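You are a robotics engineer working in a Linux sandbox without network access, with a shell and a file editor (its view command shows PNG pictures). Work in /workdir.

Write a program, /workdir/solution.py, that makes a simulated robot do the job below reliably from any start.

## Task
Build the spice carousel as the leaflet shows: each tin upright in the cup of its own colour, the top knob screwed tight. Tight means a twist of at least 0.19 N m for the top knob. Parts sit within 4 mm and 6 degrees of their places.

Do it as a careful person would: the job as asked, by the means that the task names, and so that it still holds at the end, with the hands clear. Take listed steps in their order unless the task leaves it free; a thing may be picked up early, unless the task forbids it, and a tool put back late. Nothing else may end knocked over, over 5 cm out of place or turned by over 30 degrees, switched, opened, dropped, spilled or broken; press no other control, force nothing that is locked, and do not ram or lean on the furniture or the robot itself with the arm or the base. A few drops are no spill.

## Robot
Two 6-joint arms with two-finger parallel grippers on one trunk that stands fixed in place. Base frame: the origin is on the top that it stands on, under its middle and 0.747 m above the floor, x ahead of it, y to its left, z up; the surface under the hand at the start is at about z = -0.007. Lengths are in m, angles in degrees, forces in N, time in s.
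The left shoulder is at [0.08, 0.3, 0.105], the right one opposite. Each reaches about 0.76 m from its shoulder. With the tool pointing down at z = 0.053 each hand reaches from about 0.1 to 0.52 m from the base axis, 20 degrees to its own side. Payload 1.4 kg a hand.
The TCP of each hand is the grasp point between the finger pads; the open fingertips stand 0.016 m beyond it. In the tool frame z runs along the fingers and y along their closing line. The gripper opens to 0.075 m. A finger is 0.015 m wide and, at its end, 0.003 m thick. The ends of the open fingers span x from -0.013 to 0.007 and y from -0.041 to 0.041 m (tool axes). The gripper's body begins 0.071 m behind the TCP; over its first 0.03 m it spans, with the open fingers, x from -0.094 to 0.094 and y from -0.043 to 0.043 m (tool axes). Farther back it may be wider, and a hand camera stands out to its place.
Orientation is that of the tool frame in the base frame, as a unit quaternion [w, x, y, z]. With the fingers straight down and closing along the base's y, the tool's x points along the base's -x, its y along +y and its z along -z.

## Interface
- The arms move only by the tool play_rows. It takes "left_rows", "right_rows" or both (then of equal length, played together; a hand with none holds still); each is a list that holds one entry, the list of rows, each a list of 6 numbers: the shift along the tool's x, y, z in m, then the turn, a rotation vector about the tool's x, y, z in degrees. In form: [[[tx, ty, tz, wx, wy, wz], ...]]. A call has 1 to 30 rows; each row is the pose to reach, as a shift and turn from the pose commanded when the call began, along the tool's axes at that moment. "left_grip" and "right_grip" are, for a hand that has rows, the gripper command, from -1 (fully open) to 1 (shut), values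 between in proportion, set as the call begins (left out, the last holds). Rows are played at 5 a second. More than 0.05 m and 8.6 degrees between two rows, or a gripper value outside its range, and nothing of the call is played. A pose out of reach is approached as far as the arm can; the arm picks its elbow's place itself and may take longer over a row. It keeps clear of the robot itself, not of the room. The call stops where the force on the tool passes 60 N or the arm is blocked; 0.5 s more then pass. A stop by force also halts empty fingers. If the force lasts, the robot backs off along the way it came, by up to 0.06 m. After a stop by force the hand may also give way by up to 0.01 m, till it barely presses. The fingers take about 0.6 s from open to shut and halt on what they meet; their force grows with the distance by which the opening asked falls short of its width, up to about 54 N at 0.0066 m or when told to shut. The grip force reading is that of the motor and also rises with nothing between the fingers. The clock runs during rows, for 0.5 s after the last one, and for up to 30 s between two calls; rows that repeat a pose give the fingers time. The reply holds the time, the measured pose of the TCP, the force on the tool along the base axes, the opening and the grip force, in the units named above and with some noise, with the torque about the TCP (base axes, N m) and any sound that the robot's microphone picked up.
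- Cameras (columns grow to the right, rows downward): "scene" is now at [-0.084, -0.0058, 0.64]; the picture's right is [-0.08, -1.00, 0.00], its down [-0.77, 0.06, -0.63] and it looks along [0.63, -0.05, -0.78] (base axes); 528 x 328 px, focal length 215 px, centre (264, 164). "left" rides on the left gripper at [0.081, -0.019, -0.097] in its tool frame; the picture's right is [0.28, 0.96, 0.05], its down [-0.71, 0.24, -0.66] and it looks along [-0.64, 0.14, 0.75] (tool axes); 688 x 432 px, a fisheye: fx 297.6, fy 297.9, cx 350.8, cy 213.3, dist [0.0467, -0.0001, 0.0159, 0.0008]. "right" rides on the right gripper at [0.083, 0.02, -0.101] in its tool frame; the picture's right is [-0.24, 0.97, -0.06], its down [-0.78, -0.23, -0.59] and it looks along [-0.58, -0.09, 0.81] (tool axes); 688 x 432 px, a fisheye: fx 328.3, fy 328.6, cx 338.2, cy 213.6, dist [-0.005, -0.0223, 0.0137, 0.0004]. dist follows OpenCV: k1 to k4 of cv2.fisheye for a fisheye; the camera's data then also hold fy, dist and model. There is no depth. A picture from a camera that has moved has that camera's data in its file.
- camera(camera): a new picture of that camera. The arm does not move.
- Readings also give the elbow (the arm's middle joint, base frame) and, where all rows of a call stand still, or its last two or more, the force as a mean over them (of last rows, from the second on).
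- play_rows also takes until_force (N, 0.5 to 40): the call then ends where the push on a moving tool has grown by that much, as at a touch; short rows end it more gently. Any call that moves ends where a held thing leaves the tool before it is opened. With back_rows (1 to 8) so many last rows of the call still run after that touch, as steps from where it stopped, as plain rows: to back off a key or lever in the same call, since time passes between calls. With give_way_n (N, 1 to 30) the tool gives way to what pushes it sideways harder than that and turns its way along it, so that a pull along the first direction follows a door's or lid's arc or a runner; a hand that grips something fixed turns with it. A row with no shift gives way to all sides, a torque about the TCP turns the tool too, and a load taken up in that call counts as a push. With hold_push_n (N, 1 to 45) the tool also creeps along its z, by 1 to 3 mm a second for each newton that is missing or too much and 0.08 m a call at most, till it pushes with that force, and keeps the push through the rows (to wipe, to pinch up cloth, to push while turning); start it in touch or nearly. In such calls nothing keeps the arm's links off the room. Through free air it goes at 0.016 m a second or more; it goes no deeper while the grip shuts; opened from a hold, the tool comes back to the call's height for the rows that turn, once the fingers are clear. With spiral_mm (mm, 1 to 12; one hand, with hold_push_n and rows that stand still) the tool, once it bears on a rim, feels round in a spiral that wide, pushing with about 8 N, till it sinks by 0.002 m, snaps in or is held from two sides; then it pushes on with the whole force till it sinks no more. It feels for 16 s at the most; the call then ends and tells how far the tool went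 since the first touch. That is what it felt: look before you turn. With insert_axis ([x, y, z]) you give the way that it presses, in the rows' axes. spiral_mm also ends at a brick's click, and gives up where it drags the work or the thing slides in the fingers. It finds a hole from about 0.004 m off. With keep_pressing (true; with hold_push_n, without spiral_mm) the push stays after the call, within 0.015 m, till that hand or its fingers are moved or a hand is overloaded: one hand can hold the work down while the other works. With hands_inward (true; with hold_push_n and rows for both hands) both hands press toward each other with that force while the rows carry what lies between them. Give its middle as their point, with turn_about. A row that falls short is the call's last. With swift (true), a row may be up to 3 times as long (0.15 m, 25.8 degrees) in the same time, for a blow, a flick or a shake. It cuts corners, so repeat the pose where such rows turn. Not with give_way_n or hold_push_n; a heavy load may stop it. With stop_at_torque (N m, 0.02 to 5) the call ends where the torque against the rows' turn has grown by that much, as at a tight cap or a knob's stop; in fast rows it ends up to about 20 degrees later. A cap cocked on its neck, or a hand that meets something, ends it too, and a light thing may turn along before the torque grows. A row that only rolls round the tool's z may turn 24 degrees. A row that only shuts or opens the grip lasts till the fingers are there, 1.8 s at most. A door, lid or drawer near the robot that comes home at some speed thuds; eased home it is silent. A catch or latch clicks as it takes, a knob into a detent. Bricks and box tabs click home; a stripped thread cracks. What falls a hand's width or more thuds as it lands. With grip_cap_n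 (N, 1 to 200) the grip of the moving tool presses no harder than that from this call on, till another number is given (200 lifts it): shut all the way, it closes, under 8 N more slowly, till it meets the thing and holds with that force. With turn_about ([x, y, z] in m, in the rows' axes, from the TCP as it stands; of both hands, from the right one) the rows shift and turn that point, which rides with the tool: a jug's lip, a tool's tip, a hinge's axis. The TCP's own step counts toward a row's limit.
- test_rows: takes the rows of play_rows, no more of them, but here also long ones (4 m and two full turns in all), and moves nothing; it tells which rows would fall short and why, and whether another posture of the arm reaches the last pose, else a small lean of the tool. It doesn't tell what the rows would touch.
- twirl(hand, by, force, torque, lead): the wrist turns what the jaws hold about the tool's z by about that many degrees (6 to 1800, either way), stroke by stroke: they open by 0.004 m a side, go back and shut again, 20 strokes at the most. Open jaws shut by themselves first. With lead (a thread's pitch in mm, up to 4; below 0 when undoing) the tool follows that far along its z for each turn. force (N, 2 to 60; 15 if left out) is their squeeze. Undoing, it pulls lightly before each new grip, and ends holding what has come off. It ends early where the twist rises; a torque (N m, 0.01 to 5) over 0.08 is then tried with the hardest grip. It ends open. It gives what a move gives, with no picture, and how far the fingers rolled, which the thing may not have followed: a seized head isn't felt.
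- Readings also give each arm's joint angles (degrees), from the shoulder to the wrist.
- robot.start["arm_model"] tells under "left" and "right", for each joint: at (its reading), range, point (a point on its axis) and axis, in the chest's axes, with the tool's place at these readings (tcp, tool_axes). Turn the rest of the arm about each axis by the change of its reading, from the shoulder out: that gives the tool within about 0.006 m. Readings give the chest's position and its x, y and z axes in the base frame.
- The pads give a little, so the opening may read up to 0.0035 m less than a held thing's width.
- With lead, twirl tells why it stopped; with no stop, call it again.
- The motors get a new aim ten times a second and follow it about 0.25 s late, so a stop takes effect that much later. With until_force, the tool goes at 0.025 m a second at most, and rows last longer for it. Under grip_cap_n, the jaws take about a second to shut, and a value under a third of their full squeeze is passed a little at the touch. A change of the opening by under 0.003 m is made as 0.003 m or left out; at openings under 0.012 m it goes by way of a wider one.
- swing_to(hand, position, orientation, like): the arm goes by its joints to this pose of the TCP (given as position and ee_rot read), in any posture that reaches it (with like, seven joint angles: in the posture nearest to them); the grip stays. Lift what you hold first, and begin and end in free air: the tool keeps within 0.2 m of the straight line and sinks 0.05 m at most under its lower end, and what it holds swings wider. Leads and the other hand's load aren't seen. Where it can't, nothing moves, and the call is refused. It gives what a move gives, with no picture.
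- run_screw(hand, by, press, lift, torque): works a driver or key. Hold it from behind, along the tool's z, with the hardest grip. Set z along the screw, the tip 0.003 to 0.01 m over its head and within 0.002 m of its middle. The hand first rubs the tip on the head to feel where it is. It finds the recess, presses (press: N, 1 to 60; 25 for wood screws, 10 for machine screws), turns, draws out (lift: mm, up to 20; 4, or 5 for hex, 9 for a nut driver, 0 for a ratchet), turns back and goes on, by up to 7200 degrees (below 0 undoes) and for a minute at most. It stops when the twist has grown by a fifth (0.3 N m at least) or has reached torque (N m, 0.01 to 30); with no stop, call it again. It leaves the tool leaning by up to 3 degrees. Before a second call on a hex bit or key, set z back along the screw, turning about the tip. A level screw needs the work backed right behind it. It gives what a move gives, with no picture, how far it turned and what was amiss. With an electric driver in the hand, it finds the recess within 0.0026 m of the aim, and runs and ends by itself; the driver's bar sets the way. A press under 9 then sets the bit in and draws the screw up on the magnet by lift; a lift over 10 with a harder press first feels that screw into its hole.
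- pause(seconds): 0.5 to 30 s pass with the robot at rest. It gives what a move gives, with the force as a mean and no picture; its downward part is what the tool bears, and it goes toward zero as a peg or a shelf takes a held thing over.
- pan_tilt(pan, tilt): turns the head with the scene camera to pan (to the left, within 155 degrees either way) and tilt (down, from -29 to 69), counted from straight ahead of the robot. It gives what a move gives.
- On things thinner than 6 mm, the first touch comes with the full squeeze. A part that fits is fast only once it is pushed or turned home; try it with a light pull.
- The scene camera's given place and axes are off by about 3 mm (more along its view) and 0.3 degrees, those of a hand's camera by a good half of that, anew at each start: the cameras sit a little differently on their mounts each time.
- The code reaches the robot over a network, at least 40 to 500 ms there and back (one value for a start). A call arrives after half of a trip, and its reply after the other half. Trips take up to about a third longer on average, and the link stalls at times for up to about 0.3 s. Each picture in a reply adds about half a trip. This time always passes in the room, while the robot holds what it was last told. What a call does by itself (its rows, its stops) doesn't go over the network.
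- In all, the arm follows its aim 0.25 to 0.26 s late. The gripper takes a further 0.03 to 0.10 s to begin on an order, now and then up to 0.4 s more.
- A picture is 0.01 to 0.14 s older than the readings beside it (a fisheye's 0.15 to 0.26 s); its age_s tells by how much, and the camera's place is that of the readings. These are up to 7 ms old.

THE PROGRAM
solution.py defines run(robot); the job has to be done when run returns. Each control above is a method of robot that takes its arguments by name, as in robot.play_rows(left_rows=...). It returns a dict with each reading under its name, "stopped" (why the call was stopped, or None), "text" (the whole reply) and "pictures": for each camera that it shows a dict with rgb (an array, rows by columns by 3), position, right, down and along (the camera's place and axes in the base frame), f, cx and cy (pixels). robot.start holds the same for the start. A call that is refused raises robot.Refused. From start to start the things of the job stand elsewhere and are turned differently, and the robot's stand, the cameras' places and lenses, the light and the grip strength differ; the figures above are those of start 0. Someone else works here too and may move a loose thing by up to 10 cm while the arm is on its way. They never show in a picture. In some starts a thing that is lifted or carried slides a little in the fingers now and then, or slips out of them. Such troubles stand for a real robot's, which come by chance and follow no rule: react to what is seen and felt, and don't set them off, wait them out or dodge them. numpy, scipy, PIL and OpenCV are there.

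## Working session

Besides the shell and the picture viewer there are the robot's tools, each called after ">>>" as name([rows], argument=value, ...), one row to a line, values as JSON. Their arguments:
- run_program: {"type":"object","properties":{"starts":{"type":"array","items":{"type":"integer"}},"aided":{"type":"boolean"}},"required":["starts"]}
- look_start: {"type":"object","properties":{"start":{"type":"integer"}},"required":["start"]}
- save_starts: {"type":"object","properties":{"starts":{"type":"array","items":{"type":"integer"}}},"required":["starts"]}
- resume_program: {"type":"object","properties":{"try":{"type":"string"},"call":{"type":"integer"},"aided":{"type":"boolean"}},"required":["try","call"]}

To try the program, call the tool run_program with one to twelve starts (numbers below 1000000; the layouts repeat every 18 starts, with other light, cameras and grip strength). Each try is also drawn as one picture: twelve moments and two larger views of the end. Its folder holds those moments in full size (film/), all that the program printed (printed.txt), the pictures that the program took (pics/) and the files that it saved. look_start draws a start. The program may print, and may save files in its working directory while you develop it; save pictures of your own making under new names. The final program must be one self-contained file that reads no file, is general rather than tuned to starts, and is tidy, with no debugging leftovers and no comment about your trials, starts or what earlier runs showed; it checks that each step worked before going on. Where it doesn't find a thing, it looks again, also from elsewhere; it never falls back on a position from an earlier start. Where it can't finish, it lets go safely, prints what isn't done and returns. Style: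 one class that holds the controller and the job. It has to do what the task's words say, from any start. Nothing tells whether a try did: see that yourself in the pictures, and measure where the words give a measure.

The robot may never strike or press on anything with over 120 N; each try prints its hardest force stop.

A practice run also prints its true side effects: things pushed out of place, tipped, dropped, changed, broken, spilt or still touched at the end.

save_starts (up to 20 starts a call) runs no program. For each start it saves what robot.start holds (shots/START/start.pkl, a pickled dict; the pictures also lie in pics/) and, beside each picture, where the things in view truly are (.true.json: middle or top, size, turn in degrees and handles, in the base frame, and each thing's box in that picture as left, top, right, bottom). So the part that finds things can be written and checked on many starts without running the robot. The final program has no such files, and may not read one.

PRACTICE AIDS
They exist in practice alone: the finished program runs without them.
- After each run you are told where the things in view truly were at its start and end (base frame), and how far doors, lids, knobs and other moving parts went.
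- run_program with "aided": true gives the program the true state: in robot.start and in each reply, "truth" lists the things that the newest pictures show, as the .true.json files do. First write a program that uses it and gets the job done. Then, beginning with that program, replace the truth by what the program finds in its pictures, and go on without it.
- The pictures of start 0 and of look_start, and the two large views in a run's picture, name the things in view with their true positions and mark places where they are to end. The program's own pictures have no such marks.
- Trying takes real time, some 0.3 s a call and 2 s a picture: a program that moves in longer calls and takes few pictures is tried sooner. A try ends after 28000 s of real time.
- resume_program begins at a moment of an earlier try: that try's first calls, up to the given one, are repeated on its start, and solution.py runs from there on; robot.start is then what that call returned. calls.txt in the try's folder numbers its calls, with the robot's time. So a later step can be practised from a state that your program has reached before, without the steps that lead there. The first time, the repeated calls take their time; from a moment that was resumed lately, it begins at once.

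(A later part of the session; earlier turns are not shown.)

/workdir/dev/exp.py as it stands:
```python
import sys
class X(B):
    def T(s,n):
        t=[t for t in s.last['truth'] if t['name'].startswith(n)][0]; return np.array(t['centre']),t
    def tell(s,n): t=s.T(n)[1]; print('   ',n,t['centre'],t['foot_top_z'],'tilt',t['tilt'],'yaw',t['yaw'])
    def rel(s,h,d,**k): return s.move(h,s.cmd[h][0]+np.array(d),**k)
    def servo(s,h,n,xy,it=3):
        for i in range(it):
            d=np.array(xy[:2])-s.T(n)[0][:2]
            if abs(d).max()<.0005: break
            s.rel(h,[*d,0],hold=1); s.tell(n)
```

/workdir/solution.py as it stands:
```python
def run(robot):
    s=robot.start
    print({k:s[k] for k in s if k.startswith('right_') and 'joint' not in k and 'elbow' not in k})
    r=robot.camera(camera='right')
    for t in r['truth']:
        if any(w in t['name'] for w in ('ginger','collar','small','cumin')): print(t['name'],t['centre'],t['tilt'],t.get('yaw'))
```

```bash
cd /workdir && ls && wc -l src/*.py && cat mk.sh && cat /tmp/exp.py
```

```text
__pycache__
dev
lay.py
mk.sh
o.sh
o2.sh
o3.sh
pics
runs
shots
solution.py
src
start0
   225 src/a_head.py
   179 src/a_shapes.py
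    56 src/b_init.py
   138 src/c_motion.py
   259 src/d_track.py
   194 src/e_find.py
   195 src/f_plan.py
   397 src/g_hand.py
   208 src/h_job.py
    92 src/x_debug.py
  1943 total
#!/bin/sh
# mk.sh [until-part] [resume-pickle] : debug build
cd /workdir; cat src/[a-x]_*.py > solution.py; printf "UNTIL='%s'\nRESUME='%s'\nSAVE=1\nVERB=${VERB:-0}\nTROUBLES=${TR:-99}\n" "$1" "$2" >> solution.py; python -m py_compile solution.py

def trial(s,arm,part,offs):
    af=CarouselBuilder.aim_for
    for o in offs:
        say(s,'=== TRIAL',part.name,o)
        s.spot_seat(s.watch(arm,part),part); seat=s.seat_of(part)
        s.creep(arm,af(arm,part,seat.point+[0,0,seat.depth]+turn(2,arm.aim[3])[:3,:3]@[o[0]*MM,o[1]*MM,0]),(0.016,0.009,0.004),0.6*MM); top=arm.aim
        if part.name=='knob': r=s.feel_in(arm,part,2.2*MM); s.on_thread(arm,part)
        else: r=s.feel_in(arm,part,4.5*MM) and s.feel_in(arm,part,(THREAD+3)*MM*s.size)
        say(s,'RESULT',r)
        s.slide(arm,raised(top,0.02),0.2)
enter0=CarouselBuilder.enter
def enter(s,arm,part):
    trial(s,arm,part,[(0,0),(2,0),(-2,0),(0,2),(0,-2)] if part.name=='collar' else [(7,0),(-7,0),(0,7),(4,0),(-4,0),(0,-4),(2,2),(-2,0),(0,0)])
    enter0(s,arm,part)
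    if part.name=='knob': raise KeyboardInterrupt
CarouselBuilder.enter=enter
```

```bash
cd /workdir && cat src/g_hand.py
```

```text
    # ------------------------------------------------------------ taking and placing

    def width_of(self, part):
        return self.size * (SHAPES[part.kind].height if part.by_ends else GRIPS[part.kind][1] * MM)

    def grip_point(self, part):
        height = SHAPES[part.kind].height / 2 if part.by_ends else GRIPS[part.kind][0] * MM / self.size
        return self.place_of(part, height)

    def seat_of(self, part):
        """What carries a part in the carousel, where its foot belongs, and how far over that it enters."""
        if part.kind == "tin":
            holder = next(self.parts[name] for name in CUPS if part.name in CUPS[name][0])
            place, depth = cup_places(holder.name)[part.name] * MM, CUP_HEIGHT * MM
        else:
            height = STACK[part.name] * MM
            holder, place, depth = self.base, (0, 0, height), SHAPES["base"].height - height
        return SimpleNamespace(holder=holder, point=(self.scaled(holder) @ [*place, 1])[:3], depth=depth * self.size)

    def seat_aim(self, arm, part, grip):
        seat = self.seat_of(part)
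        heights = np.linspace(max(seat.depth - 0.05, 0), max(seat.depth + 0.025, 0.04), 3)
        return self.best_aim(arm, part, [grip], seat.point, heights)

    def plan_pick(self, part, arms, pitches, point=None, onward=False, solids=None):
        """The best hand and aim to take a part, or None. With onward, the grip must also suit its seat."""
        best, best_worth = None, 0
        height = GRIPS[part.kind][0] * MM
        point = self.grip_point(part) - [0, 0, height] if point is None else point
        for arm in arms:
            for rank, pitch in enumerate(pitches):
                grip = np.array([0, 0, height, 0, pitch * DEG, 0])
                aim, ease = self.best_aim(arm, part, [grip], point, (0, 0.03, self.HOVER), solids)
                if onward and ease > self.enough:
                    ease = min(ease, self.seat_aim(arm, part, grip)[1])
                worth = ease - 0.03 * rank - 0.05 * arm.parked + self.whim()
                if ease > self.enough and worth > best_worth:
                    best, best_worth = (arm, aim), worth
        return best

    def spot(self, view, part, deviations, about=np.eye(4)):
        """Tells whether a picture shows a part where it should be, give or take these deviations."""
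        return self.seen(view, part) or self.refit(view, part, deviations, about)

    def spot_seat(self, view, part):
        """Follows a part's seat if the base has slid or the turntable has spun. Tells whether it is still there."""
        holder = self.seat_of(part).holder
        missing = holder in view.missing
        if holder.name not in view.match or self.spot(view, holder, spread(5 * (holder is self.base), 0, 0, 12)):
            return True
        return self.refit(view, self.base, spread(10, 0, 0, 8)) or not missing

    def spot_seated(self, view, part):
        """Tells whether a picture shows a part anywhere on the post, or in or on its cup."""
        self.spot_seat(view, part)
        return self.spot(view, part, spread(5, 8, 7, 0) if part.kind == "tin" else spread(1, 8, 2, 8)) or (
            part.kind != "tin" and self.refit(view, part, spread(0, 60, 1, 8)))

    def leave_in_seat(self, part):
        """Notes that a part is no longer held, and has sunk into its seat or stuck on the way."""
        seat, pose = self.seat_of(part), self.frame_of(part)
        aside, high = norm(pose[:2, 3] - seat.point[:2]) / MM, abs(pose[2, 3] - seat.point[2]) / MM
        self.attach(part, seat.holder, shift(seat.point) @ turn(2, np.arctan2(pose[1, 0], pose[0, 0])),
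                    spread(2 if part.kind == "tin" else 0.5, 2 + high, 2, 4))
        self.doubt(self.base, spread(0.5 + 0.7 * aside, 0, 0, 0))
        self.doubt(seat.holder, spread(0, 0, 0, aside))

    def check_hold(self, arm):
        for part in self.load_of(arm):
            if arm.opening < self.width_of(part) - 0.011:
                if part is self.due() and norm(self.place_of(part)[:2] - self.seat_of(part).point[:2]) < 0.012:
                    self.leave_in_seat(part)
                else:
                    self.forget(part)
                self.set_jaws(arm, self.width_of(part) + 0.01)
                raise RuntimeError("the %s is not in the hand" % part.name)

    def grip_aim(self, part, aim):
        """The aim, turned like this one, that has a part between the pads."""
        yaw = aim[3] + self.lying(part) * wrap(4 * (self.heading(part) - aim[3])) / 4
        return np.r_[self.grip_point(part), yaw, aim[4:]]

    def grasp(self, arm, part, aim):
        """Comes down the last bit on a part and takes hold of it."""
        self.creep(arm, self.grip_aim(part, aim), (0.014, 0), 1.2 * MM)
        if norm(self.lag(arm)) > 6 * MM:
            raise RuntimeError("the hand can't get to the %s" % part.name)
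        pose = self.frame_of(part)
        self.set_jaws(arm, 0, GRIPS[part.kind][2])
        self.attach(part, arm, pose, spread(1, 0, 0.5 + min(norm(pose[:2, 2]) / DEG, 6), 1))
        self.doubt(part, 1.5 * self.SLIP, inv(part.pose) @ PAD)
        part.tries = 0
        self.check_hold(arm)

    def pick(self, arm, part, aim):
        self.set_jaws(arm, self.width_of(part) + self.SLACK)
        self.travel(arm, raised(aim, self.HOVER))
        for far in (True, False):
            view = self.look(arm)
            plain = part.name in view.match if far else part in view.missing
            if plain and not self.spot(view, part, spread(8, 0, 0, 4)):
                self.forget(part)
                raise RuntimeError("the %s is not where it was" % part.name)
            if far:
                self.creep(arm, self.grip_aim(part, aim), [0.035], 5 * MM)
        self.grasp(arm, part, aim)
        if not self.on_post(part):
            self.slide(arm, raised(arm.aim, self.HOVER), 0.4)

    def watch(self, arm, part):
        """Measures how a part now lies in the hand, and all else in sight."""
        self.check_hold(arm)
        self.doubt(part, self.SLIP, inv(part.pose) @ PAD)
        view = self.look(arm)
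        if not self.spot(view, part, 5 * self.SLIP, inv(part.pose) @ PAD):
            raise RuntimeError("the %s can't be seen in the hand" % part.name)
        return view

    @staticmethod
    def aim_for(arm, part, point):
        """The aim, at the present yaw, that sets the held part upright on a point."""
        return holding(aim_of(inv(part.pose)), point, arm.aim[3])

    def height_over_seat(self, part):
        return self.place_of(part)[2] - self.seat_of(part).point[2]

    def feel_in(self, arm, part, depth):
        """Lowers the held part lightly, and circles ever wider where it stops. Tells whether it went this far in."""
        height = self.seat_of(part).depth - depth
        self.slide(arm, raised(arm.aim, height - self.height_over_seat(part) + self.lag(arm)[2] - 5 * MM), 0.12)
        for sway in (2.5, 4, 5.5):
            if self.height_over_seat(part) > height:
                self.wiggle(arm, part, 0, sway * MM)
        return self.height_over_seat(part) <= height

    def on_thread(self, arm, knob):
        """Whether a new picture shows the held knob straight on the post's tip, and not just tipped by it."""
        self.watch(arm, knob)
        pose, seat = self.frame_of(knob), self.seat_of(knob)
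        return (norm(pose[:2, 2]) < 8 * DEG and norm(pose[:2, 3] - seat.point[:2]) < 4 * MM
                and self.height_over_seat(knob) < seat.depth - 1.5 * MM)

    def enter(self, arm, part):
        """Starts the held part into its cup or onto the post. Where it stops short, tries round about."""
        offsets = np.vstack([np.zeros(3), ring(6)[[0, 3, 1, 4, 2, 5]], 2 * ring(10)[[0, 5, 1, 6, 9, 4, 2, 7, 8, 3]]])
        for attempt, offset in enumerate(offsets * 2.5 * MM):
            if not self.spot_seat(self.watch(arm, part), part):
                raise RuntimeError("the seat of the %s is not where it was" % part.name)
            seat = self.seat_of(part)
            mouth = seat.point + [0, 0, seat.depth] + turn(2, arm.aim[3])[:3, :3] @ offset
            self.creep(arm, self.aim_for(arm, part, mouth), (0.016, 0.009, 0.004)[min(attempt, 1):], 0.6 * MM)
            if part.name == "knob":
                if self.feel_in(arm, part, 2.2 * MM) and self.on_thread(arm, part):
                    return
            elif self.feel_in(arm, part, 4.5 * MM):
                if part.name in STACK:
                    self.feel_in(arm, part, (THREAD + 3) * MM * self.size)
                return
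            self.slide(arm, raised(arm.aim, 0.026), 0.3)
        raise RuntimeError("the %s does not go in" % part.name)

    def wiggle(self, arm, part, sink, sway):
        """Twists the held part to and fro about its axis, while it sinks and sways round in a circle."""
        phase = np.linspace(0, 2 * np.pi, 49)
        axis = self.place_of(part)
        circle = turn(2, 1.6 * phase + self.random.uniform(0, 2 * np.pi))[:, :3, 0]
        points = (axis + circle * np.minimum(2 * np.sin(phase / 2), 1)[:, None] * sway
                  - np.outer(np.minimum(phase / 4, 1), [0, 0, sink]))
        aims = holding(arm.aim - np.r_[axis, 0, 0, 0], points, arm.aim[3] + 18 * DEG * np.sin(2 * phase))
        gaps, leeway = self.room(arm, aims, arm.opening, self.obstacles(part))
        aims = aims[(gaps >= min(gaps[-1] - 0.002, 0.003)) & (leeway >= min(leeway[-1], 0))]
        gaps = self.own_room(arm, self.commands_for(arm, aims, arm.push), arm.opening)
        self.follow(arm, aims[gaps >= min(np.percentile(gaps, 60), 0.002)])

    def press_on(self, arm, part, left, gain, stalls):
        """One step of lowering: gives way to the side, and sinks plainly or, under a push, with a wiggle."""
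        side = np.array(self.reply[arm.name + "_ft_force"][:2])
        arm.aim = arm.aim + np.r_[side / (norm(side) + 0.1) * np.clip(norm(side) - 3, 0, 1.5) * MM, 0, 0, 0, 0]
        stand = arm.aim, arm.trim, arm.push
        try:
            if arm.push:
                sink = np.clip(min(gain, left), 0, 0.012) + 3 * MM - self.lag(arm)[2]
                self.wiggle(arm, part, sink, np.clip(stalls - 1, 0, 3) * 2 * MM)
            else:
                self.slide(arm, raised(arm.aim, -min(left + 2 * MM, 0.009, 0.012 - self.lag(arm)[2])), 0.25)
        except RuntimeError:
            self.check_hold(arm)
            arm.aim, arm.trim, arm.push = stand

    def lower(self, arm, part, height):
        """Lowers the held part to this height over its seat. Where it catches or sits tight, twists and pushes."""
        stalls = gain = 0
        left = self.height_over_seat(part) - height
        for _ in range(70):
            pressing_home = arm.push and not height and gain > MM
            if stalls > 8 or left < (-3 if pressing_home else 2.5 + 0.15 * min(stalls, 2) * arm.push) * MM:
                break
            self.press_on(arm, part, left, gain, stalls)
            gain = left - (self.height_over_seat(part) + self.FLEX * arm.push - height)
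            stalls = stalls + 1 if gain < MM else 0
            if gain < min(0.007 if arm.push else 0.005, left - 2.5 * MM):
                arm.push = min(arm.push + 3, 6 if part.kind == "tin" else 21)
            elif gain > 0.014:
                arm.push = max(arm.push - 3, 0)
            left -= gain
        if arm.push:
            arm.push, rebound = 0, self.FLEX * arm.push
            self.slide(arm, raised(arm.aim, self.lag(arm)[2] + rebound - 2 * MM))
        return stalls <= 8

    def lean_back(self, arm, part):
        """Leans the hand round a part on the post so that it can pass the post's top. Gives how low it can go."""
        heights = np.r_[np.arange(self.height_over_seat(part), 0.005, -0.004), 0]
        aims = np.vstack([arm.aim] + [np.r_[arm.aim[:3], arm.aim[3] + yaw * DEG, pitch * DEG, arm.aim[5]]
                                      for yaw in range(-90, 91, 10) for pitch in (50, 53, 55, 56, 58)])
        gaps, leeway = self.room(arm, raised(aims, heights[:, None] - heights[0]).reshape(-1, 6),
                                 self.width_of(part) + self.SLACK, self.obstacles(part))
        gaps = np.minimum.accumulate(np.minimum(gaps, 0.06 * leeway).reshape(len(heights), -1))
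        free = (gaps > 0.003).sum(0)
        twisted = raised(aims, heights[::6, None, None] - heights[0]) + np.outer([-18, 18], np.eye(6)[3])[:, None] * DEG
        spare = self.own_room(arm, self.commands_for(arm, twisted.reshape(-1, 6), 12), arm.opening)
        spare = np.clip(spare, -0.03, 0.005).reshape(-1, len(aims)).mean(0)
        best = np.argmax(free + 200 * (np.clip(gaps[-1], 0.003, 0.007) + spare) - 3 * norm(aims - arm.aim, axis=1))
        if best:
            pose, before = self.frame_of(part), self.tool(arm) @ PAD
            self.set_jaws(arm, 0, 12)
            self.slide(arm, aims[best] + [0, 0, 0, 0, 2 * DEG, 0], 0.5)
            self.slide(arm, aims[best], 0.5)
            self.set_jaws(arm, 0, GRIPS[part.kind][2])
            pose = shift([0, 0, (self.tool(arm) @ PAD - before)[2, 3]]) @ pose @ turn(2, aims[best, 3] - aims[0, 3])
            self.attach(part, arm, pose, spread(1, 1, 1, 2))
        return heights[min(free[best], len(heights) - 1)]

    def let_go(self, arm, part):
        """Opens the hand, draws back a little and looks."""
        self.set_jaws(arm, self.width_of(part) + 0.01)
        self.slide(arm, raised(arm.aim, 0.032), 0.3)
        return self.look(arm)

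    def on_post(self, part):
        """Whether a part is so far down the post, or the knob on its thread, that it may not come off freely."""
        seat = self.seat_of(part)
        offset = self.place_of(part) - seat.point - [0, 0, seat.depth]
        depth = (2.5 if part.name == "knob" else 16) * MM
        return part.name in STACK and norm(offset[:2]) < 0.012 and offset[2] < -depth

    def sits_right(self, part):
        pose = self.frame_of(part)
        return norm(pose[:3, 3] - self.seat_of(part).point) < 3.3 * MM and norm(pose[:2, 2]) < 5 * DEG

    def bring_home(self, arm, part):
        """Takes the held part down into its seat, lets go and sees whether it sits right."""
        if part.name == "knob":
            return self.screw(arm, part)
        seat = self.seat_of(part)
        height = max(seat.depth - 0.05, 0)
        if not self.lower(arm, part, height) and not self.on_post(part):
            self.wiggle(arm, part, -0.018, 0)
            self.slide(arm, raised(arm.aim, 0.025), 0.3)
            raise RuntimeError("the %s catches on its way down" % part.name)
        upper = arm.aim
        for again in range(3):
            if again:
                self.grasp(arm, part, arm.aim)
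            self.lower(arm, part, self.lean_back(arm, part) if height and not again else 0)
            self.leave_in_seat(part)
            seen = self.spot_seated(self.let_go(arm, part), part)
            part.done = seen and self.sits_right(part)
            if part.done or not seen or part.kind == "tin":
                break
        if arm.aim[2] < upper[2]:
            self.slide(arm, raised(arm.aim, upper[2] - arm.aim[2]), 0.6)
        self.slide(arm, raised(upper, max(seat.point[2] + seat.depth + 0.032, arm.aim[2] + 0.008) - upper[2]), 0.6)

    def insert(self, arm, part, aim):
        self.travel(arm, raised(aim, self.seat_of(part).depth + 0.025))
        self.enter(arm, part)
        self.bring_home(arm, part)

    def choose_spot(self, arm, part, grips):
        """A free spot and aim that suit these grips; at best one from which the part can go on to its seat."""
        tried, choice = [], None
        for spot in self.free_spots(part):
            if len(tried) < 110 and norm(spot - arm.shoulder[:3, 3]) < 0.62 and all(
                    norm(spot - other) > 0.035 for other in tried):
                tried.append(spot)
                aim, ease = self.best_aim(arm, part, grips, spot, (0, 0.03, self.HOVER))
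                if ease > self.enough:
                    if self.plan_pick(part, self.arms_for(part), GRIPS[part.kind][3], spot, onward=self.due() is part):
                        return spot, aim
                    choice = choice or (spot, aim)
        return choice

    def lay_down(self, arm, part, pitches):
        """Lays the held part on its side with the first of these pitches, where the next one can take it again."""
        height = SHAPES[part.kind].radius * self.size
        choice = self.choose_spot(arm, part, [np.array([0, 0, height, 0, pitch, 0]) for pitch in pitches])
        if choice is None or abs(pitches[0]) > 56 * DEG or part.kind not in TALL:
            raise RuntimeError("there is no place to set the %s down" % part.name)
        self.travel(arm, raised(choice[1], self.HOVER))
        self.creep(arm, choice[1], (0.03, 0.006), 3 * MM)
        self.slide(arm, raised(arm.aim, -0.009), 0.15)
        self.forget(part)
        self.let_go(arm, part)
        self.slide(arm, raised(arm.aim, 0.04))
        self.find(self.look(arm))

    def set_down(self, arm, part):
        """Stands the held part on a free spot, or lays it there if the grip does not allow that."""
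        if part.by_ends:
            return self.lay_down(arm, part, [10 * DEG])
        grip = aim_of(inv(part.pose))
        choice = self.choose_spot(arm, part, [grip])
        if choice is None:
            way = np.sign(grip[4])
            return self.lay_down(arm, part, [grip[4] - way * 90 * DEG, (3 - 45 * way) * DEG])
        spot, aim = choice
        self.travel(arm, raised(aim, self.HOVER))
        self.watch(arm, part)
        self.creep(arm, self.aim_for(arm, part, spot), (0.03, 0.006), 3 * MM)
        self.slide(arm, raised(arm.aim, -0.009), 0.15)
        self.attach(part, None, shift(spot) @ turn(2, np.arctan2(*self.frame_of(part)[1::-1, 0])), spread(2, 0, 0, 3))
        if not self.spot(self.let_go(arm, part), part, spread(6, 0, 0, 8)):
            self.forget(part)
        self.slide(arm, raised(arm.aim, 0.04))

    # ------------------------------------------------------------ the knob

    def strokes(self, arm, pitch):
        """The least and the greatest yaw between which a hand can turn the knob."""
        knob = self.parts["knob"]
        point = self.seat_of(knob).point
        yaws = np.arctan2(*(point - arm.shoulder[:3, 3])[1::-1]) + np.arange(-65, 66, 5) * DEG
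        aims = holding(np.array([0, 0, GRIPS["knob"][0] * MM, 0, pitch, 0]), point, yaws)
        runs, _ = ndimage.label(self.ease(arm, aims, (0, 0.018), self.width_of(knob) + self.SLACK,
                                          self.obstacles(knob)) > self.enough)
        if not runs.any():
            return 0, 0
        return yaws[runs == np.bincount(runs)[1:].argmax() + 1][[0, -1]]

    def twist(self, arm, step):
        """Turns a hand clockwise by a small step (degrees). Gives the twist that is then read."""
        self.slide(arm, arm.aim - [0, 0, 0, step * DEG, 0, 0])
        return self.reply[arm.name + "_torque"][2]

    @property
    def tight(self):
        """Whether the knob has borne twice the twist asked for, or that twist in many of the noisy readings."""
        return max(self.twists) > 2 * self.TIGHT or sum(twist > self.TIGHT for twist in self.twists) > 20

    def tighten(self, arm, knob, last):
        """Turns on by small steps until the knob is tight, runs free or the stroke ends. Tells if it ran free.

        Steps with open jaws first show the joints' own friction. A push keeps the base from turning along.
        """
        self.set_jaws(arm, self.width_of(knob) + 0.008)
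        friction = np.mean([self.twist(arm, 1) for _ in range(8)][2:])
        self.set_jaws(arm, 0)
        steps, arm.push = 0, 6
        try:
            while wrap(arm.aim[3] - last) > 0 and not self.tight:
                self.twists.append(self.twist(arm, 0.6 if self.twists[-1] > 0.15 else 1.2) - friction)
                steps += 1
                if steps > 25 and np.mean(self.twists[-8:]) < 0.001 * steps:
                    return True
        finally:
            arm.push = 0
            self.slide(arm, arm.aim)
        return False

    def screw(self, arm, knob):
        """Screws the held knob down stroke by stroke, and tightens it."""
        pitch = np.clip(arm.aim[4], 32 * DEG, 46 * DEG)
        last, first = self.strokes(arm, pitch)
        free, self.twists = True, [0]
        for _ in range(60):
            end = np.r_[arm.aim[:2], arm.aim[2] - 0.002, last, arm.aim[4:]]
            free = free and self.slide(arm, end, 1, stop_at_torque=0.12)
            if not free and wrap(arm.aim[3] - last) > min(25 * DEG, (first - last) / 2):
                free = self.tighten(arm, knob, last)
            self.set_jaws(arm, self.width_of(knob) + 0.011)
            if knob.holder is arm:
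                self.attach(knob, self.base, shift(self.seat_of(knob).point + [0, 0, self.height_over_seat(knob)]),
                            spread(0.4, 2, 0.5, 0))
            if not self.tight:
                self.slide(arm, np.r_[self.place_of(knob, GRIPS["knob"][0] * MM), first, pitch, 0], 1)
            self.doubt(knob, spread(0, 0.7, 0, 0))
            self.doubt(self.base, spread(0.3, 0, 0, 0.5))
            view = self.look(arm)
            if view.match.get(knob.name, 0) < self.MATCH / 2 and not self.refit(view, knob, spread(3, 4, 5, 0)):
                raise RuntimeError("the knob can't be seen on the post")
            if self.tight:
                return self.slide(arm, raised(np.r_[arm.aim[:3], (first + last) / 2, 46 * DEG, 0], 0.035))
            self.creep(arm, np.r_[self.place_of(knob, GRIPS["knob"][0] * MM), first, pitch, 0], [0], 1.2 * MM)
            self.set_jaws(arm, 0, 18)
        raise RuntimeError("the knob does not get tight")
```

```bash
cd /workdir && cat src/h_job.py src/x_debug.py
```

```text
    # ------------------------------------------------------------ the job

    def all_found(self):
        return len(self.known()) == len(self.parts)

    def inspect(self, arm, point, distance, side):
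        """Looks at a point with a hand's camera from this side (degrees). Gives the picture, or None."""
        aim = self.viewpoint(arm, point, distance, side)
        if aim is None:
            return None
        self.travel(arm, aim)
        view = self.look(arm)
        if arm.aligned:
            self.find(view)
        return view

    def look_round(self, point, distance, until):
        """Looks at a point from one side after another, with the nearer hand first, until that has served."""
        for arm in sorted(self.arms, key=lambda arm: norm(point - arm.shoulder[:3, 3])):
            for side in (-60, 60):
                if not until():
                    self.inspect(arm, point, distance, side)

    def confirm(self, part):
        """Believes in a part that was found only when it is seen there from another direction too."""
        self.look_round(self.place_of(part), 0.26, lambda: part.sure or part.pose is None)
        if not part.sure and part.pose is not None:
            part.refuted.append(self.place_of(part))
            part.pose = None

    def survey(self):
        """Finds all parts with the head's camera, matches the hands' cameras to it, and searches with those."""
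        for arm in self.arms:
            self.park(arm)
        for pan in (3, 38, -35):
            self.read(self.robot.pan_tilt(pan=pan, tilt=58))
            self.glance()
        self.read(self.robot.pan_tilt(pan=6, tilt=56))
        if len(self.known()) < 4:
            raise RuntimeError("the parts can't be found")
        for arm in self.arms[::-1]:
            if not arm.aligned:
                foot = arm.shoulder[:3, 3] * [1, 1, 0]
                way = np.mean([self.place_of(part) for part in self.known()], 0) - foot
                for bearing, side in ((0, 0), (-20, 25), (25, -25)):
                    self.inspect(arm, foot + turn(2, bearing * DEG)[:3, :3] @ way * 0.36 / norm(way), 0.33, side)
        for part in self.parts.values():
            for point in part.missed[:-3:-1]:
                self.look_round(point, 0.3, lambda: part.pose is not None)
        points = grid((0.05, 0.22, 0.45), np.arange(-0.54, 0.7, 0.2), [0])
        hidden = grid(*self.MAP, [0])[self.votes.ravel() == 0]
        for point in sorted(points, key=lambda point: -(norm(hidden - point, axis=1) < 0.1).sum()):
            if not self.all_found():
                self.inspect(self.left if point[1] > 0 else self.right, point, 0.3, 200 * (self.whim() - self.whim()))
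        for arm in self.arms:
            self.park(arm)
        if self.glance():
            self.name_tins(self.picture(self.head))

    def due(self):
        return next((self.parts[name] for name in ORDER if not self.parts[name].done), None)

    def arms_for(self, part):
        if part.name != "knob":
            return self.arms
        return [max(self.arms, key=lambda arm: np.ptp(self.strokes(arm, 38 * DEG)) + 0.01 * arm.side)]

    def in_the_way(self):
        """A part that stands so near the post that the large turntable would touch it or shut it in."""
        carousel = self.carousel()
        for part in self.known():
            if part.holder is None and part.name in ORDER[2:] and self.due().name == "large turntable":
                gap = norm(self.place_of(part)[:2] - carousel[:2]) - carousel[2] - SHAPES[part.kind].radius * self.size
                if gap < 0.009 or gap < 0.04 and not self.plan_pick(
                        part, self.arms, GRIPS["tin"][3], solids=np.vstack([self.obstacles(part), carousel])):
                    return part
        return None

    def neighbours(self, part):
        """The loose parts that stand close to a part, the nearest first."""
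        gaps = {other.name: norm(self.place_of(other)[:2] - self.grip_point(part)[:2]) - SHAPES[other.kind].radius
                for other in self.known() if other.holder is None and other is not part and other is not self.base}
        return [self.parts[name] for name in sorted(gaps, key=gaps.get) if gaps[name] < 0.065]

    def fetch(self, part):
        """Picks a part up, if it can with a grip that also suits its seat; else what hems it in."""
        part.by_ends = False
        plan = self.due() is part and self.upright(part) and self.plan_pick(
            part, self.arms_for(part), GRIPS[part.kind][3], onward=True)
        if plan and part.name in STACK and norm(plan[0].post_seen_at - self.place_of(self.base)) > 0.008:
            for side in (-50, 50):
                self.inspect(plan[0], self.place_of(self.base, 0.11), 0.25, side)
            plan[0].post_seen_at = self.place_of(self.base)
            return
        if self.on_post(part):
            plan = plan or self.plan_pick(part, self.arms, (50, 54, 56))
        elif not self.upright(part):
            plan = self.plan_pick(part, self.arms, (48, -42, 52, -48, 42, -36))
        plan = plan or self.plan_pick(part, self.arms, self.PITCHES)
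        if not plan and self.lying(part):
            part.by_ends = True
            plan = self.plan_pick(part, self.arms, self.PITCHES)
        if plan:
            return self.pick(plan[0], part, plan[1])
        for other in self.neighbours(part):
            other.by_ends = self.lying(other)
            plan = self.plan_pick(other, self.arms, self.PITCHES)
            if plan:
                return self.pick(plan[0], other, plan[1])
        if part.holder is None and self.setbacks % 5 == 4:
            self.forget(part)
        raise RuntimeError("no hand can reach the %s" % part.name)

    def review(self, part):
        """Looks from all sides at a part that was let go on the carousel, and takes it anew unless it sits right."""
        self.doubt(part, spread(part.kind == "tin", 2, 2, 2))
        sightings = 0
        for arm in sorted(self.arms, key=lambda arm: arm.parked):
            for side in (-40, 40, 0):
                if sightings < 2:
                    view = self.inspect(arm, self.place_of(part), 0.22, side)
                    sightings += bool(view and self.spot_seated(view, part))
        part.done = sightings > 0 and self.sits_right(part) and (self.tight or part.name != "knob")
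        if not sightings or self.height_over_seat(part) < -6 * MM:
            self.forget(part)
        elif not part.done:
            self.fetch(part)

    def deliver(self, arm, part):
        """Brings the held part to its seat, or sets it down if it is not due or the grip does not serve."""
        self.check_hold(arm)
        if self.on_post(part):
            return self.bring_home(arm, part)
        if part.by_ends:
            return self.set_down(arm, part)
        grip = aim_of(inv(part.pose))
        part.tries += 1
        serves = part.tries < 4 and abs(grip[4] / DEG - np.array(GRIPS[part.kind][3])).min() < 12
        if serves and self.due() is part and arm in self.arms_for(part) and not self.in_the_way():
            aim, ease = self.seat_aim(arm, part, grip)
            if ease > 0.6 * self.enough:
                return self.insert(arm, part, aim)
        self.set_down(arm, part)

    def step(self):
        """Does the next thing that is needed."""
        due = self.due()
        for arm in self.arms:
            for part in self.load_of(arm):
                return self.deliver(arm, part)
        aligned = self.left.aligned and self.right.aligned
        doubtful = [part for part in self.known() if not part.sure and part.holder is None]
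        if due.holder:
            self.review(due)
        elif aligned and doubtful:
            self.confirm(max(doubtful, key=lambda part: self.place_of(part)[1]))
        elif aligned and self.all_found():
            self.fetch(self.in_the_way() or due)
        else:
            self.survey()
            if not self.all_found():
                if due.pose is None and due.tries:
                    self.attach(due, self.seat_of(due).holder, shift(self.seat_of(due).point), np.zeros(6))
                raise RuntimeError("not all parts can be found")

    def withdraw(self):
        """Sets down what is held and takes the hands out of the way."""
        for arm in self.arms:
            self.check_hold(arm)
            for part in self.load_of(arm):
                if self.on_post(part):
                    self.leave_in_seat(part)
                    self.let_go(arm, part)
                else:
                    self.set_down(arm, part)
            self.park(arm)

    def attempt(self, action):
        try:
            action()
        except (RuntimeError, ValueError, self.robot.Refused) as trouble:
            self.setbacks += 1
            print("Trying again:", trouble)

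    def rise(self):
        for arm in self.arms:
            self.take_over(arm)
            self.slide(arm, self.polar_aim(arm, 0, 0.4, 0.3, 0, 48), 1)

    def build(self):
        self.rise()
        for part in (self.parts[name] for name in ORDER):
            self.setbacks = 0
            for _ in range(40):
                if self.due() is part:
                    self.attempt(self.step)
        for _ in range(6):
            self.attempt(self.withdraw)
        left = [name for name in ORDER if not self.parts[name].done]
        if left:
            print("Not done:", ", ".join(left))
        else:
            print("The carousel is built. The knob was tightened with %.2f N m." % max(self.twists))


def run(robot):
    CarouselBuilder(robot).build()

import pickle,sys,time,traceback,os
np.set_printoptions(suppress=True,linewidth=250,precision=3)
def short(n): return {'carousel base':'base','spacer column':'spacer','brass collar':'collar','top knob':'knob'}.get(n,n.replace(' tin',''))
class Rec:
    def __init__(s,r): s.r=r; s.start=r.start; s.Refused=r.Refused; s.log=[('start',{},s.strip(r.start))]; s.T={}; s.t=0
    def strip(s,r): return {**r,'pictures':{k:{a:b for a,b in v.items() if a!='rgb'} for k,v in r.get('pictures',{}).items()}}
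    def __getattr__(s,n):
        def f(**k):
            r=getattr(s.r,n)(**k); s.log.append((n,k,s.strip(r))); s.t=r.get('time',s.t)
            if r.get('truth') is not None: s.T={short(t['name']):t for t in r['truth']}
            if r.get('heard'): print('!! HEARD',r['heard'])
            if r.get('stopped'): print('!! STOP',r['stopped'])
            return r
        return f
def mm(v,d=1): return '('+' '.join('%.*f'%(d,x*1000) for x in np.ravel(v))+')'
def fa(a): return mm(a[:3],0)+mm(a[3:]/DEG/1000,0)
def say(s,*a): print('%4d %4.0f'%(len(s.robot.log)-1,s.robot.t),*a,flush=True)
def terr(s,p):
    t=s.robot.T.get(p.name)
    if t is None or p.pose is None: return ''
    e=s.place_of(p,SHAPES[p.kind].height/2)-[0,0,s.state[1]]-t['centre']
    return 'E'+mm(e)+'t%s'%t['tilt']
def trel(s,p):
    T=s.robot.T; h=s.seat_of(p).holder
    if p.name not in T or h.name not in T: return ''
    c=np.array(T[h.name]['centre'])
    if p.kind=='tin': c=c+turn(2,(T[h.name]['yaw']+(30 if h.name[0]=='l' else 45))*DEG)[:3,:3]@cup_places(h.name)[p.name]*MM*s.size
    return 'TRUE'+mm((T[p.name]['centre']-c)[:2])+'t%s'%T[p.name]['tilt']
def hook(name,pre=None,post=None):
    if not hasattr(CarouselBuilder,name): return
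    f=getattr(CarouselBuilder,name)
    def g(s,*a,**k):
        try: pre and pre(s,*a,**k)
        except Exception as e: print('hook',name,repr(e))
        r=f(s,*a,**k)
        try: post and post(s,r,*a,**k)
        except Exception as e: print('hook',name,repr(e))
        return r
    setattr(CarouselBuilder,name,g)
def save(s):
    if SAVE: pickle.dump({k:v for k,v in s.__dict__.items() if k not in('robot','reply')},open('st%04d.pkl'%(len(s.robot.log)-1),'wb'))
    say(s,'STEP',s.due().name,'size %.3f'%s.size,'cpu %.0f'%time.process_time())
    if s.due().name==UNTIL or UNTIL=='survey' and len(s.robot.log)>10: raise KeyboardInterrupt
def inhand(s,p): return fa(aim_of(inv(p.pose@turn(2,aim_of(inv(p.pose))[3]))))
def m_(s,r,v,parts,together=False):
    if together: say(s,'  together',v.camera.name,parts[0].name,r,'%.2f'%v.match.get(parts[0].name,-1))
    elif any(m<=s.MATCH for m in v.match.values()) and VERB: say(s,'  low',v.camera.name,{k:round(float(m),2) for k,m in v.match.items() if m<=s.MATCH},'of',len(v.match))
def pic(s,v,c): G['v']=v
G={}
hook('step',save); hook('measure',None,m_); hook('picture',None,pic)
hook('pick',lambda s,a,p,aim:say(s,' pick',a.name,p.name,fa(aim)),lambda s,r,a,p,aim:say(s,'  held w',mm(a.opening-s.width_of(p)),'lag',mm(s.lag(a))))
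hook('insert',lambda s,a,p,aim:say(s,' insert',a.name,p.name,fa(aim)))
hook('set_down',lambda s,a,p,*x:say(s,' set_down',a.name,p.name))
hook('inspect',lambda s,a,p,*d:say(s,' inspect',a.name,mm(p,0)),lambda s,r,a,p,*d:say(s,'  base',terr(s,s.base),'size %.3f'%s.size))
hook('find',None,lambda s,r,v:say(s,'  find',v.camera.name,'unknown',[n for n,p in s.parts.items() if p.pose is None]) if G.get('u')!=len(s.known()) and not G.update(u=len(s.known())) else 0)
hook('confirm',lambda s,p:say(s,' confirm',p.name,terr(s,p)),lambda s,r,p:say(s,'  sure',p.sure))
hook('name_tins',lambda s,v:G.update(ix={n:p.index for n,p in s.parts.items()}),lambda s,r,v:[say(s,'  RENAMED',n,terr(s,p)) for n,p in s.parts.items() if p.index!=G['ix'][n]])
hook('review',lambda s,p:say(s,' review',p.name))
hook('spot',None,lambda s,r,a,p,*d:(r and (p.done or p is s.base)) or say(s,'  spot',p.name[:6],'%.2f'%G['v'].match.get(p.name,-1),'#%d'%sum(l[0]=='camera' for l in s.robot.log),terr(s,p),inhand(s,p) if p.holder is a.camera else 'off'+mm(s.place_of(p)-s.seat_of(p).point)+'%.1f'%(norm(s.frame_of(p)[:2,2])/DEG) if p.holder else ''))
hook('creep',lambda s,*a:G.update(n=len(s.robot.log)),lambda s,r,a,*x:[say(s,'  creep',len(s.robot.log)-G['n'],'lag',mm(s.lag(a)),trel(s,p)) for p in s.load_of(a)])
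def h_(s,r,p):
    if p.holder.name in('left','right') and G.get('h')!=len(s.robot.log):
        G['h']=len(s.robot.log); T=s.robot.T
        say(s,'   h',mm(r),'depth',mm(s.seat_of(p).depth-r),'lag',mm(s.lag(p.holder)),'F',s.reply[p.holder.name+'_ft_force'],*[mm(T[k]['centre'],0)+'t%d'%T[k]['tilt'] for k in(p.name,'base') if k in T],*['%s:t%d'%(k,T[k]['tilt']) for k in TINS if k in T and T[k]['tilt']>2 and k!=p.name])
hook('height_over_seat',None,h_)
hook('wiggle',lambda s,a,p,*x:say(s,'   wiggle',mm(x),a.push))
hook('on_thread',None,lambda s,r,a,p:say(s,'  on_thread',r,mm(s.place_of(p)-s.seat_of(p).point-[0,0,s.seat_of(p).depth]),'%.1f'%(norm(s.frame_of(p)[:2,2])/DEG),trel(s,p)))
hook('lean_back',None,lambda s,r,a,p:say(s,'  lean',fa(a.aim),mm(r)))
hook('lay_down',lambda s,a,p,g:say(s,' lay_down',a.name,p.name,np.array(g)/DEG))
hook('forget',lambda s,p:say(s,' forget',p.name,mm(s.place_of(p),0)))
hook('twist',None,lambda s,r,a,x:print(r,end=' '))
hook('glance',None,lambda s,r:r or say(s,'  glance: moved; unknown',[n for n,p in s.parts.items() if p.pose is None]))
def run(robot):
  R=Rec(robot); o=sys.stdout; sys.stdout=open('out.txt','w'); t=time.time()
  try:
    if RESUME:
        s=CarouselBuilder.__new__(CarouselBuilder); s.__dict__.update(pickle.load(open(RESUME,'rb'))); s.robot=R; s.reply=R.start
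        for a in s.arms: a.__dict__.setdefault('barred',[]); a.__dict__.setdefault('push',0); s.__dict__.setdefault('twists',[0])
        CarouselBuilder.rise=lambda s:None; [p.__dict__.setdefault('missed',[]) for p in s.parts.values()]
    else: s=CarouselBuilder(R)
    s.build()
  except KeyboardInterrupt: pass
  except BaseException: traceback.print_exc(file=sys.stdout)
  finally:
    print('END real %.0f sim %.0f cpu %.0f'%(time.time()-t,R.t,time.process_time())); pickle.dump(R.log,open('log.pkl','wb')); sys.stdout.close(); sys.stdout=o
def stop_on_trouble(*a,**k):
    __builtins__['print'](*a,**k) if isinstance(__builtins__,dict) else __builtins__.print(*a,**k)
    if a and a[0]=='Trying again:':
        G['tr']=G.get('tr',0)+(1 if 'not all parts' not in str(a[1]) and 'on the post' not in str(a[1]) else 6)
        if G['tr']>=TROUBLES: raise KeyboardInterrupt
print=stop_on_trouble
```

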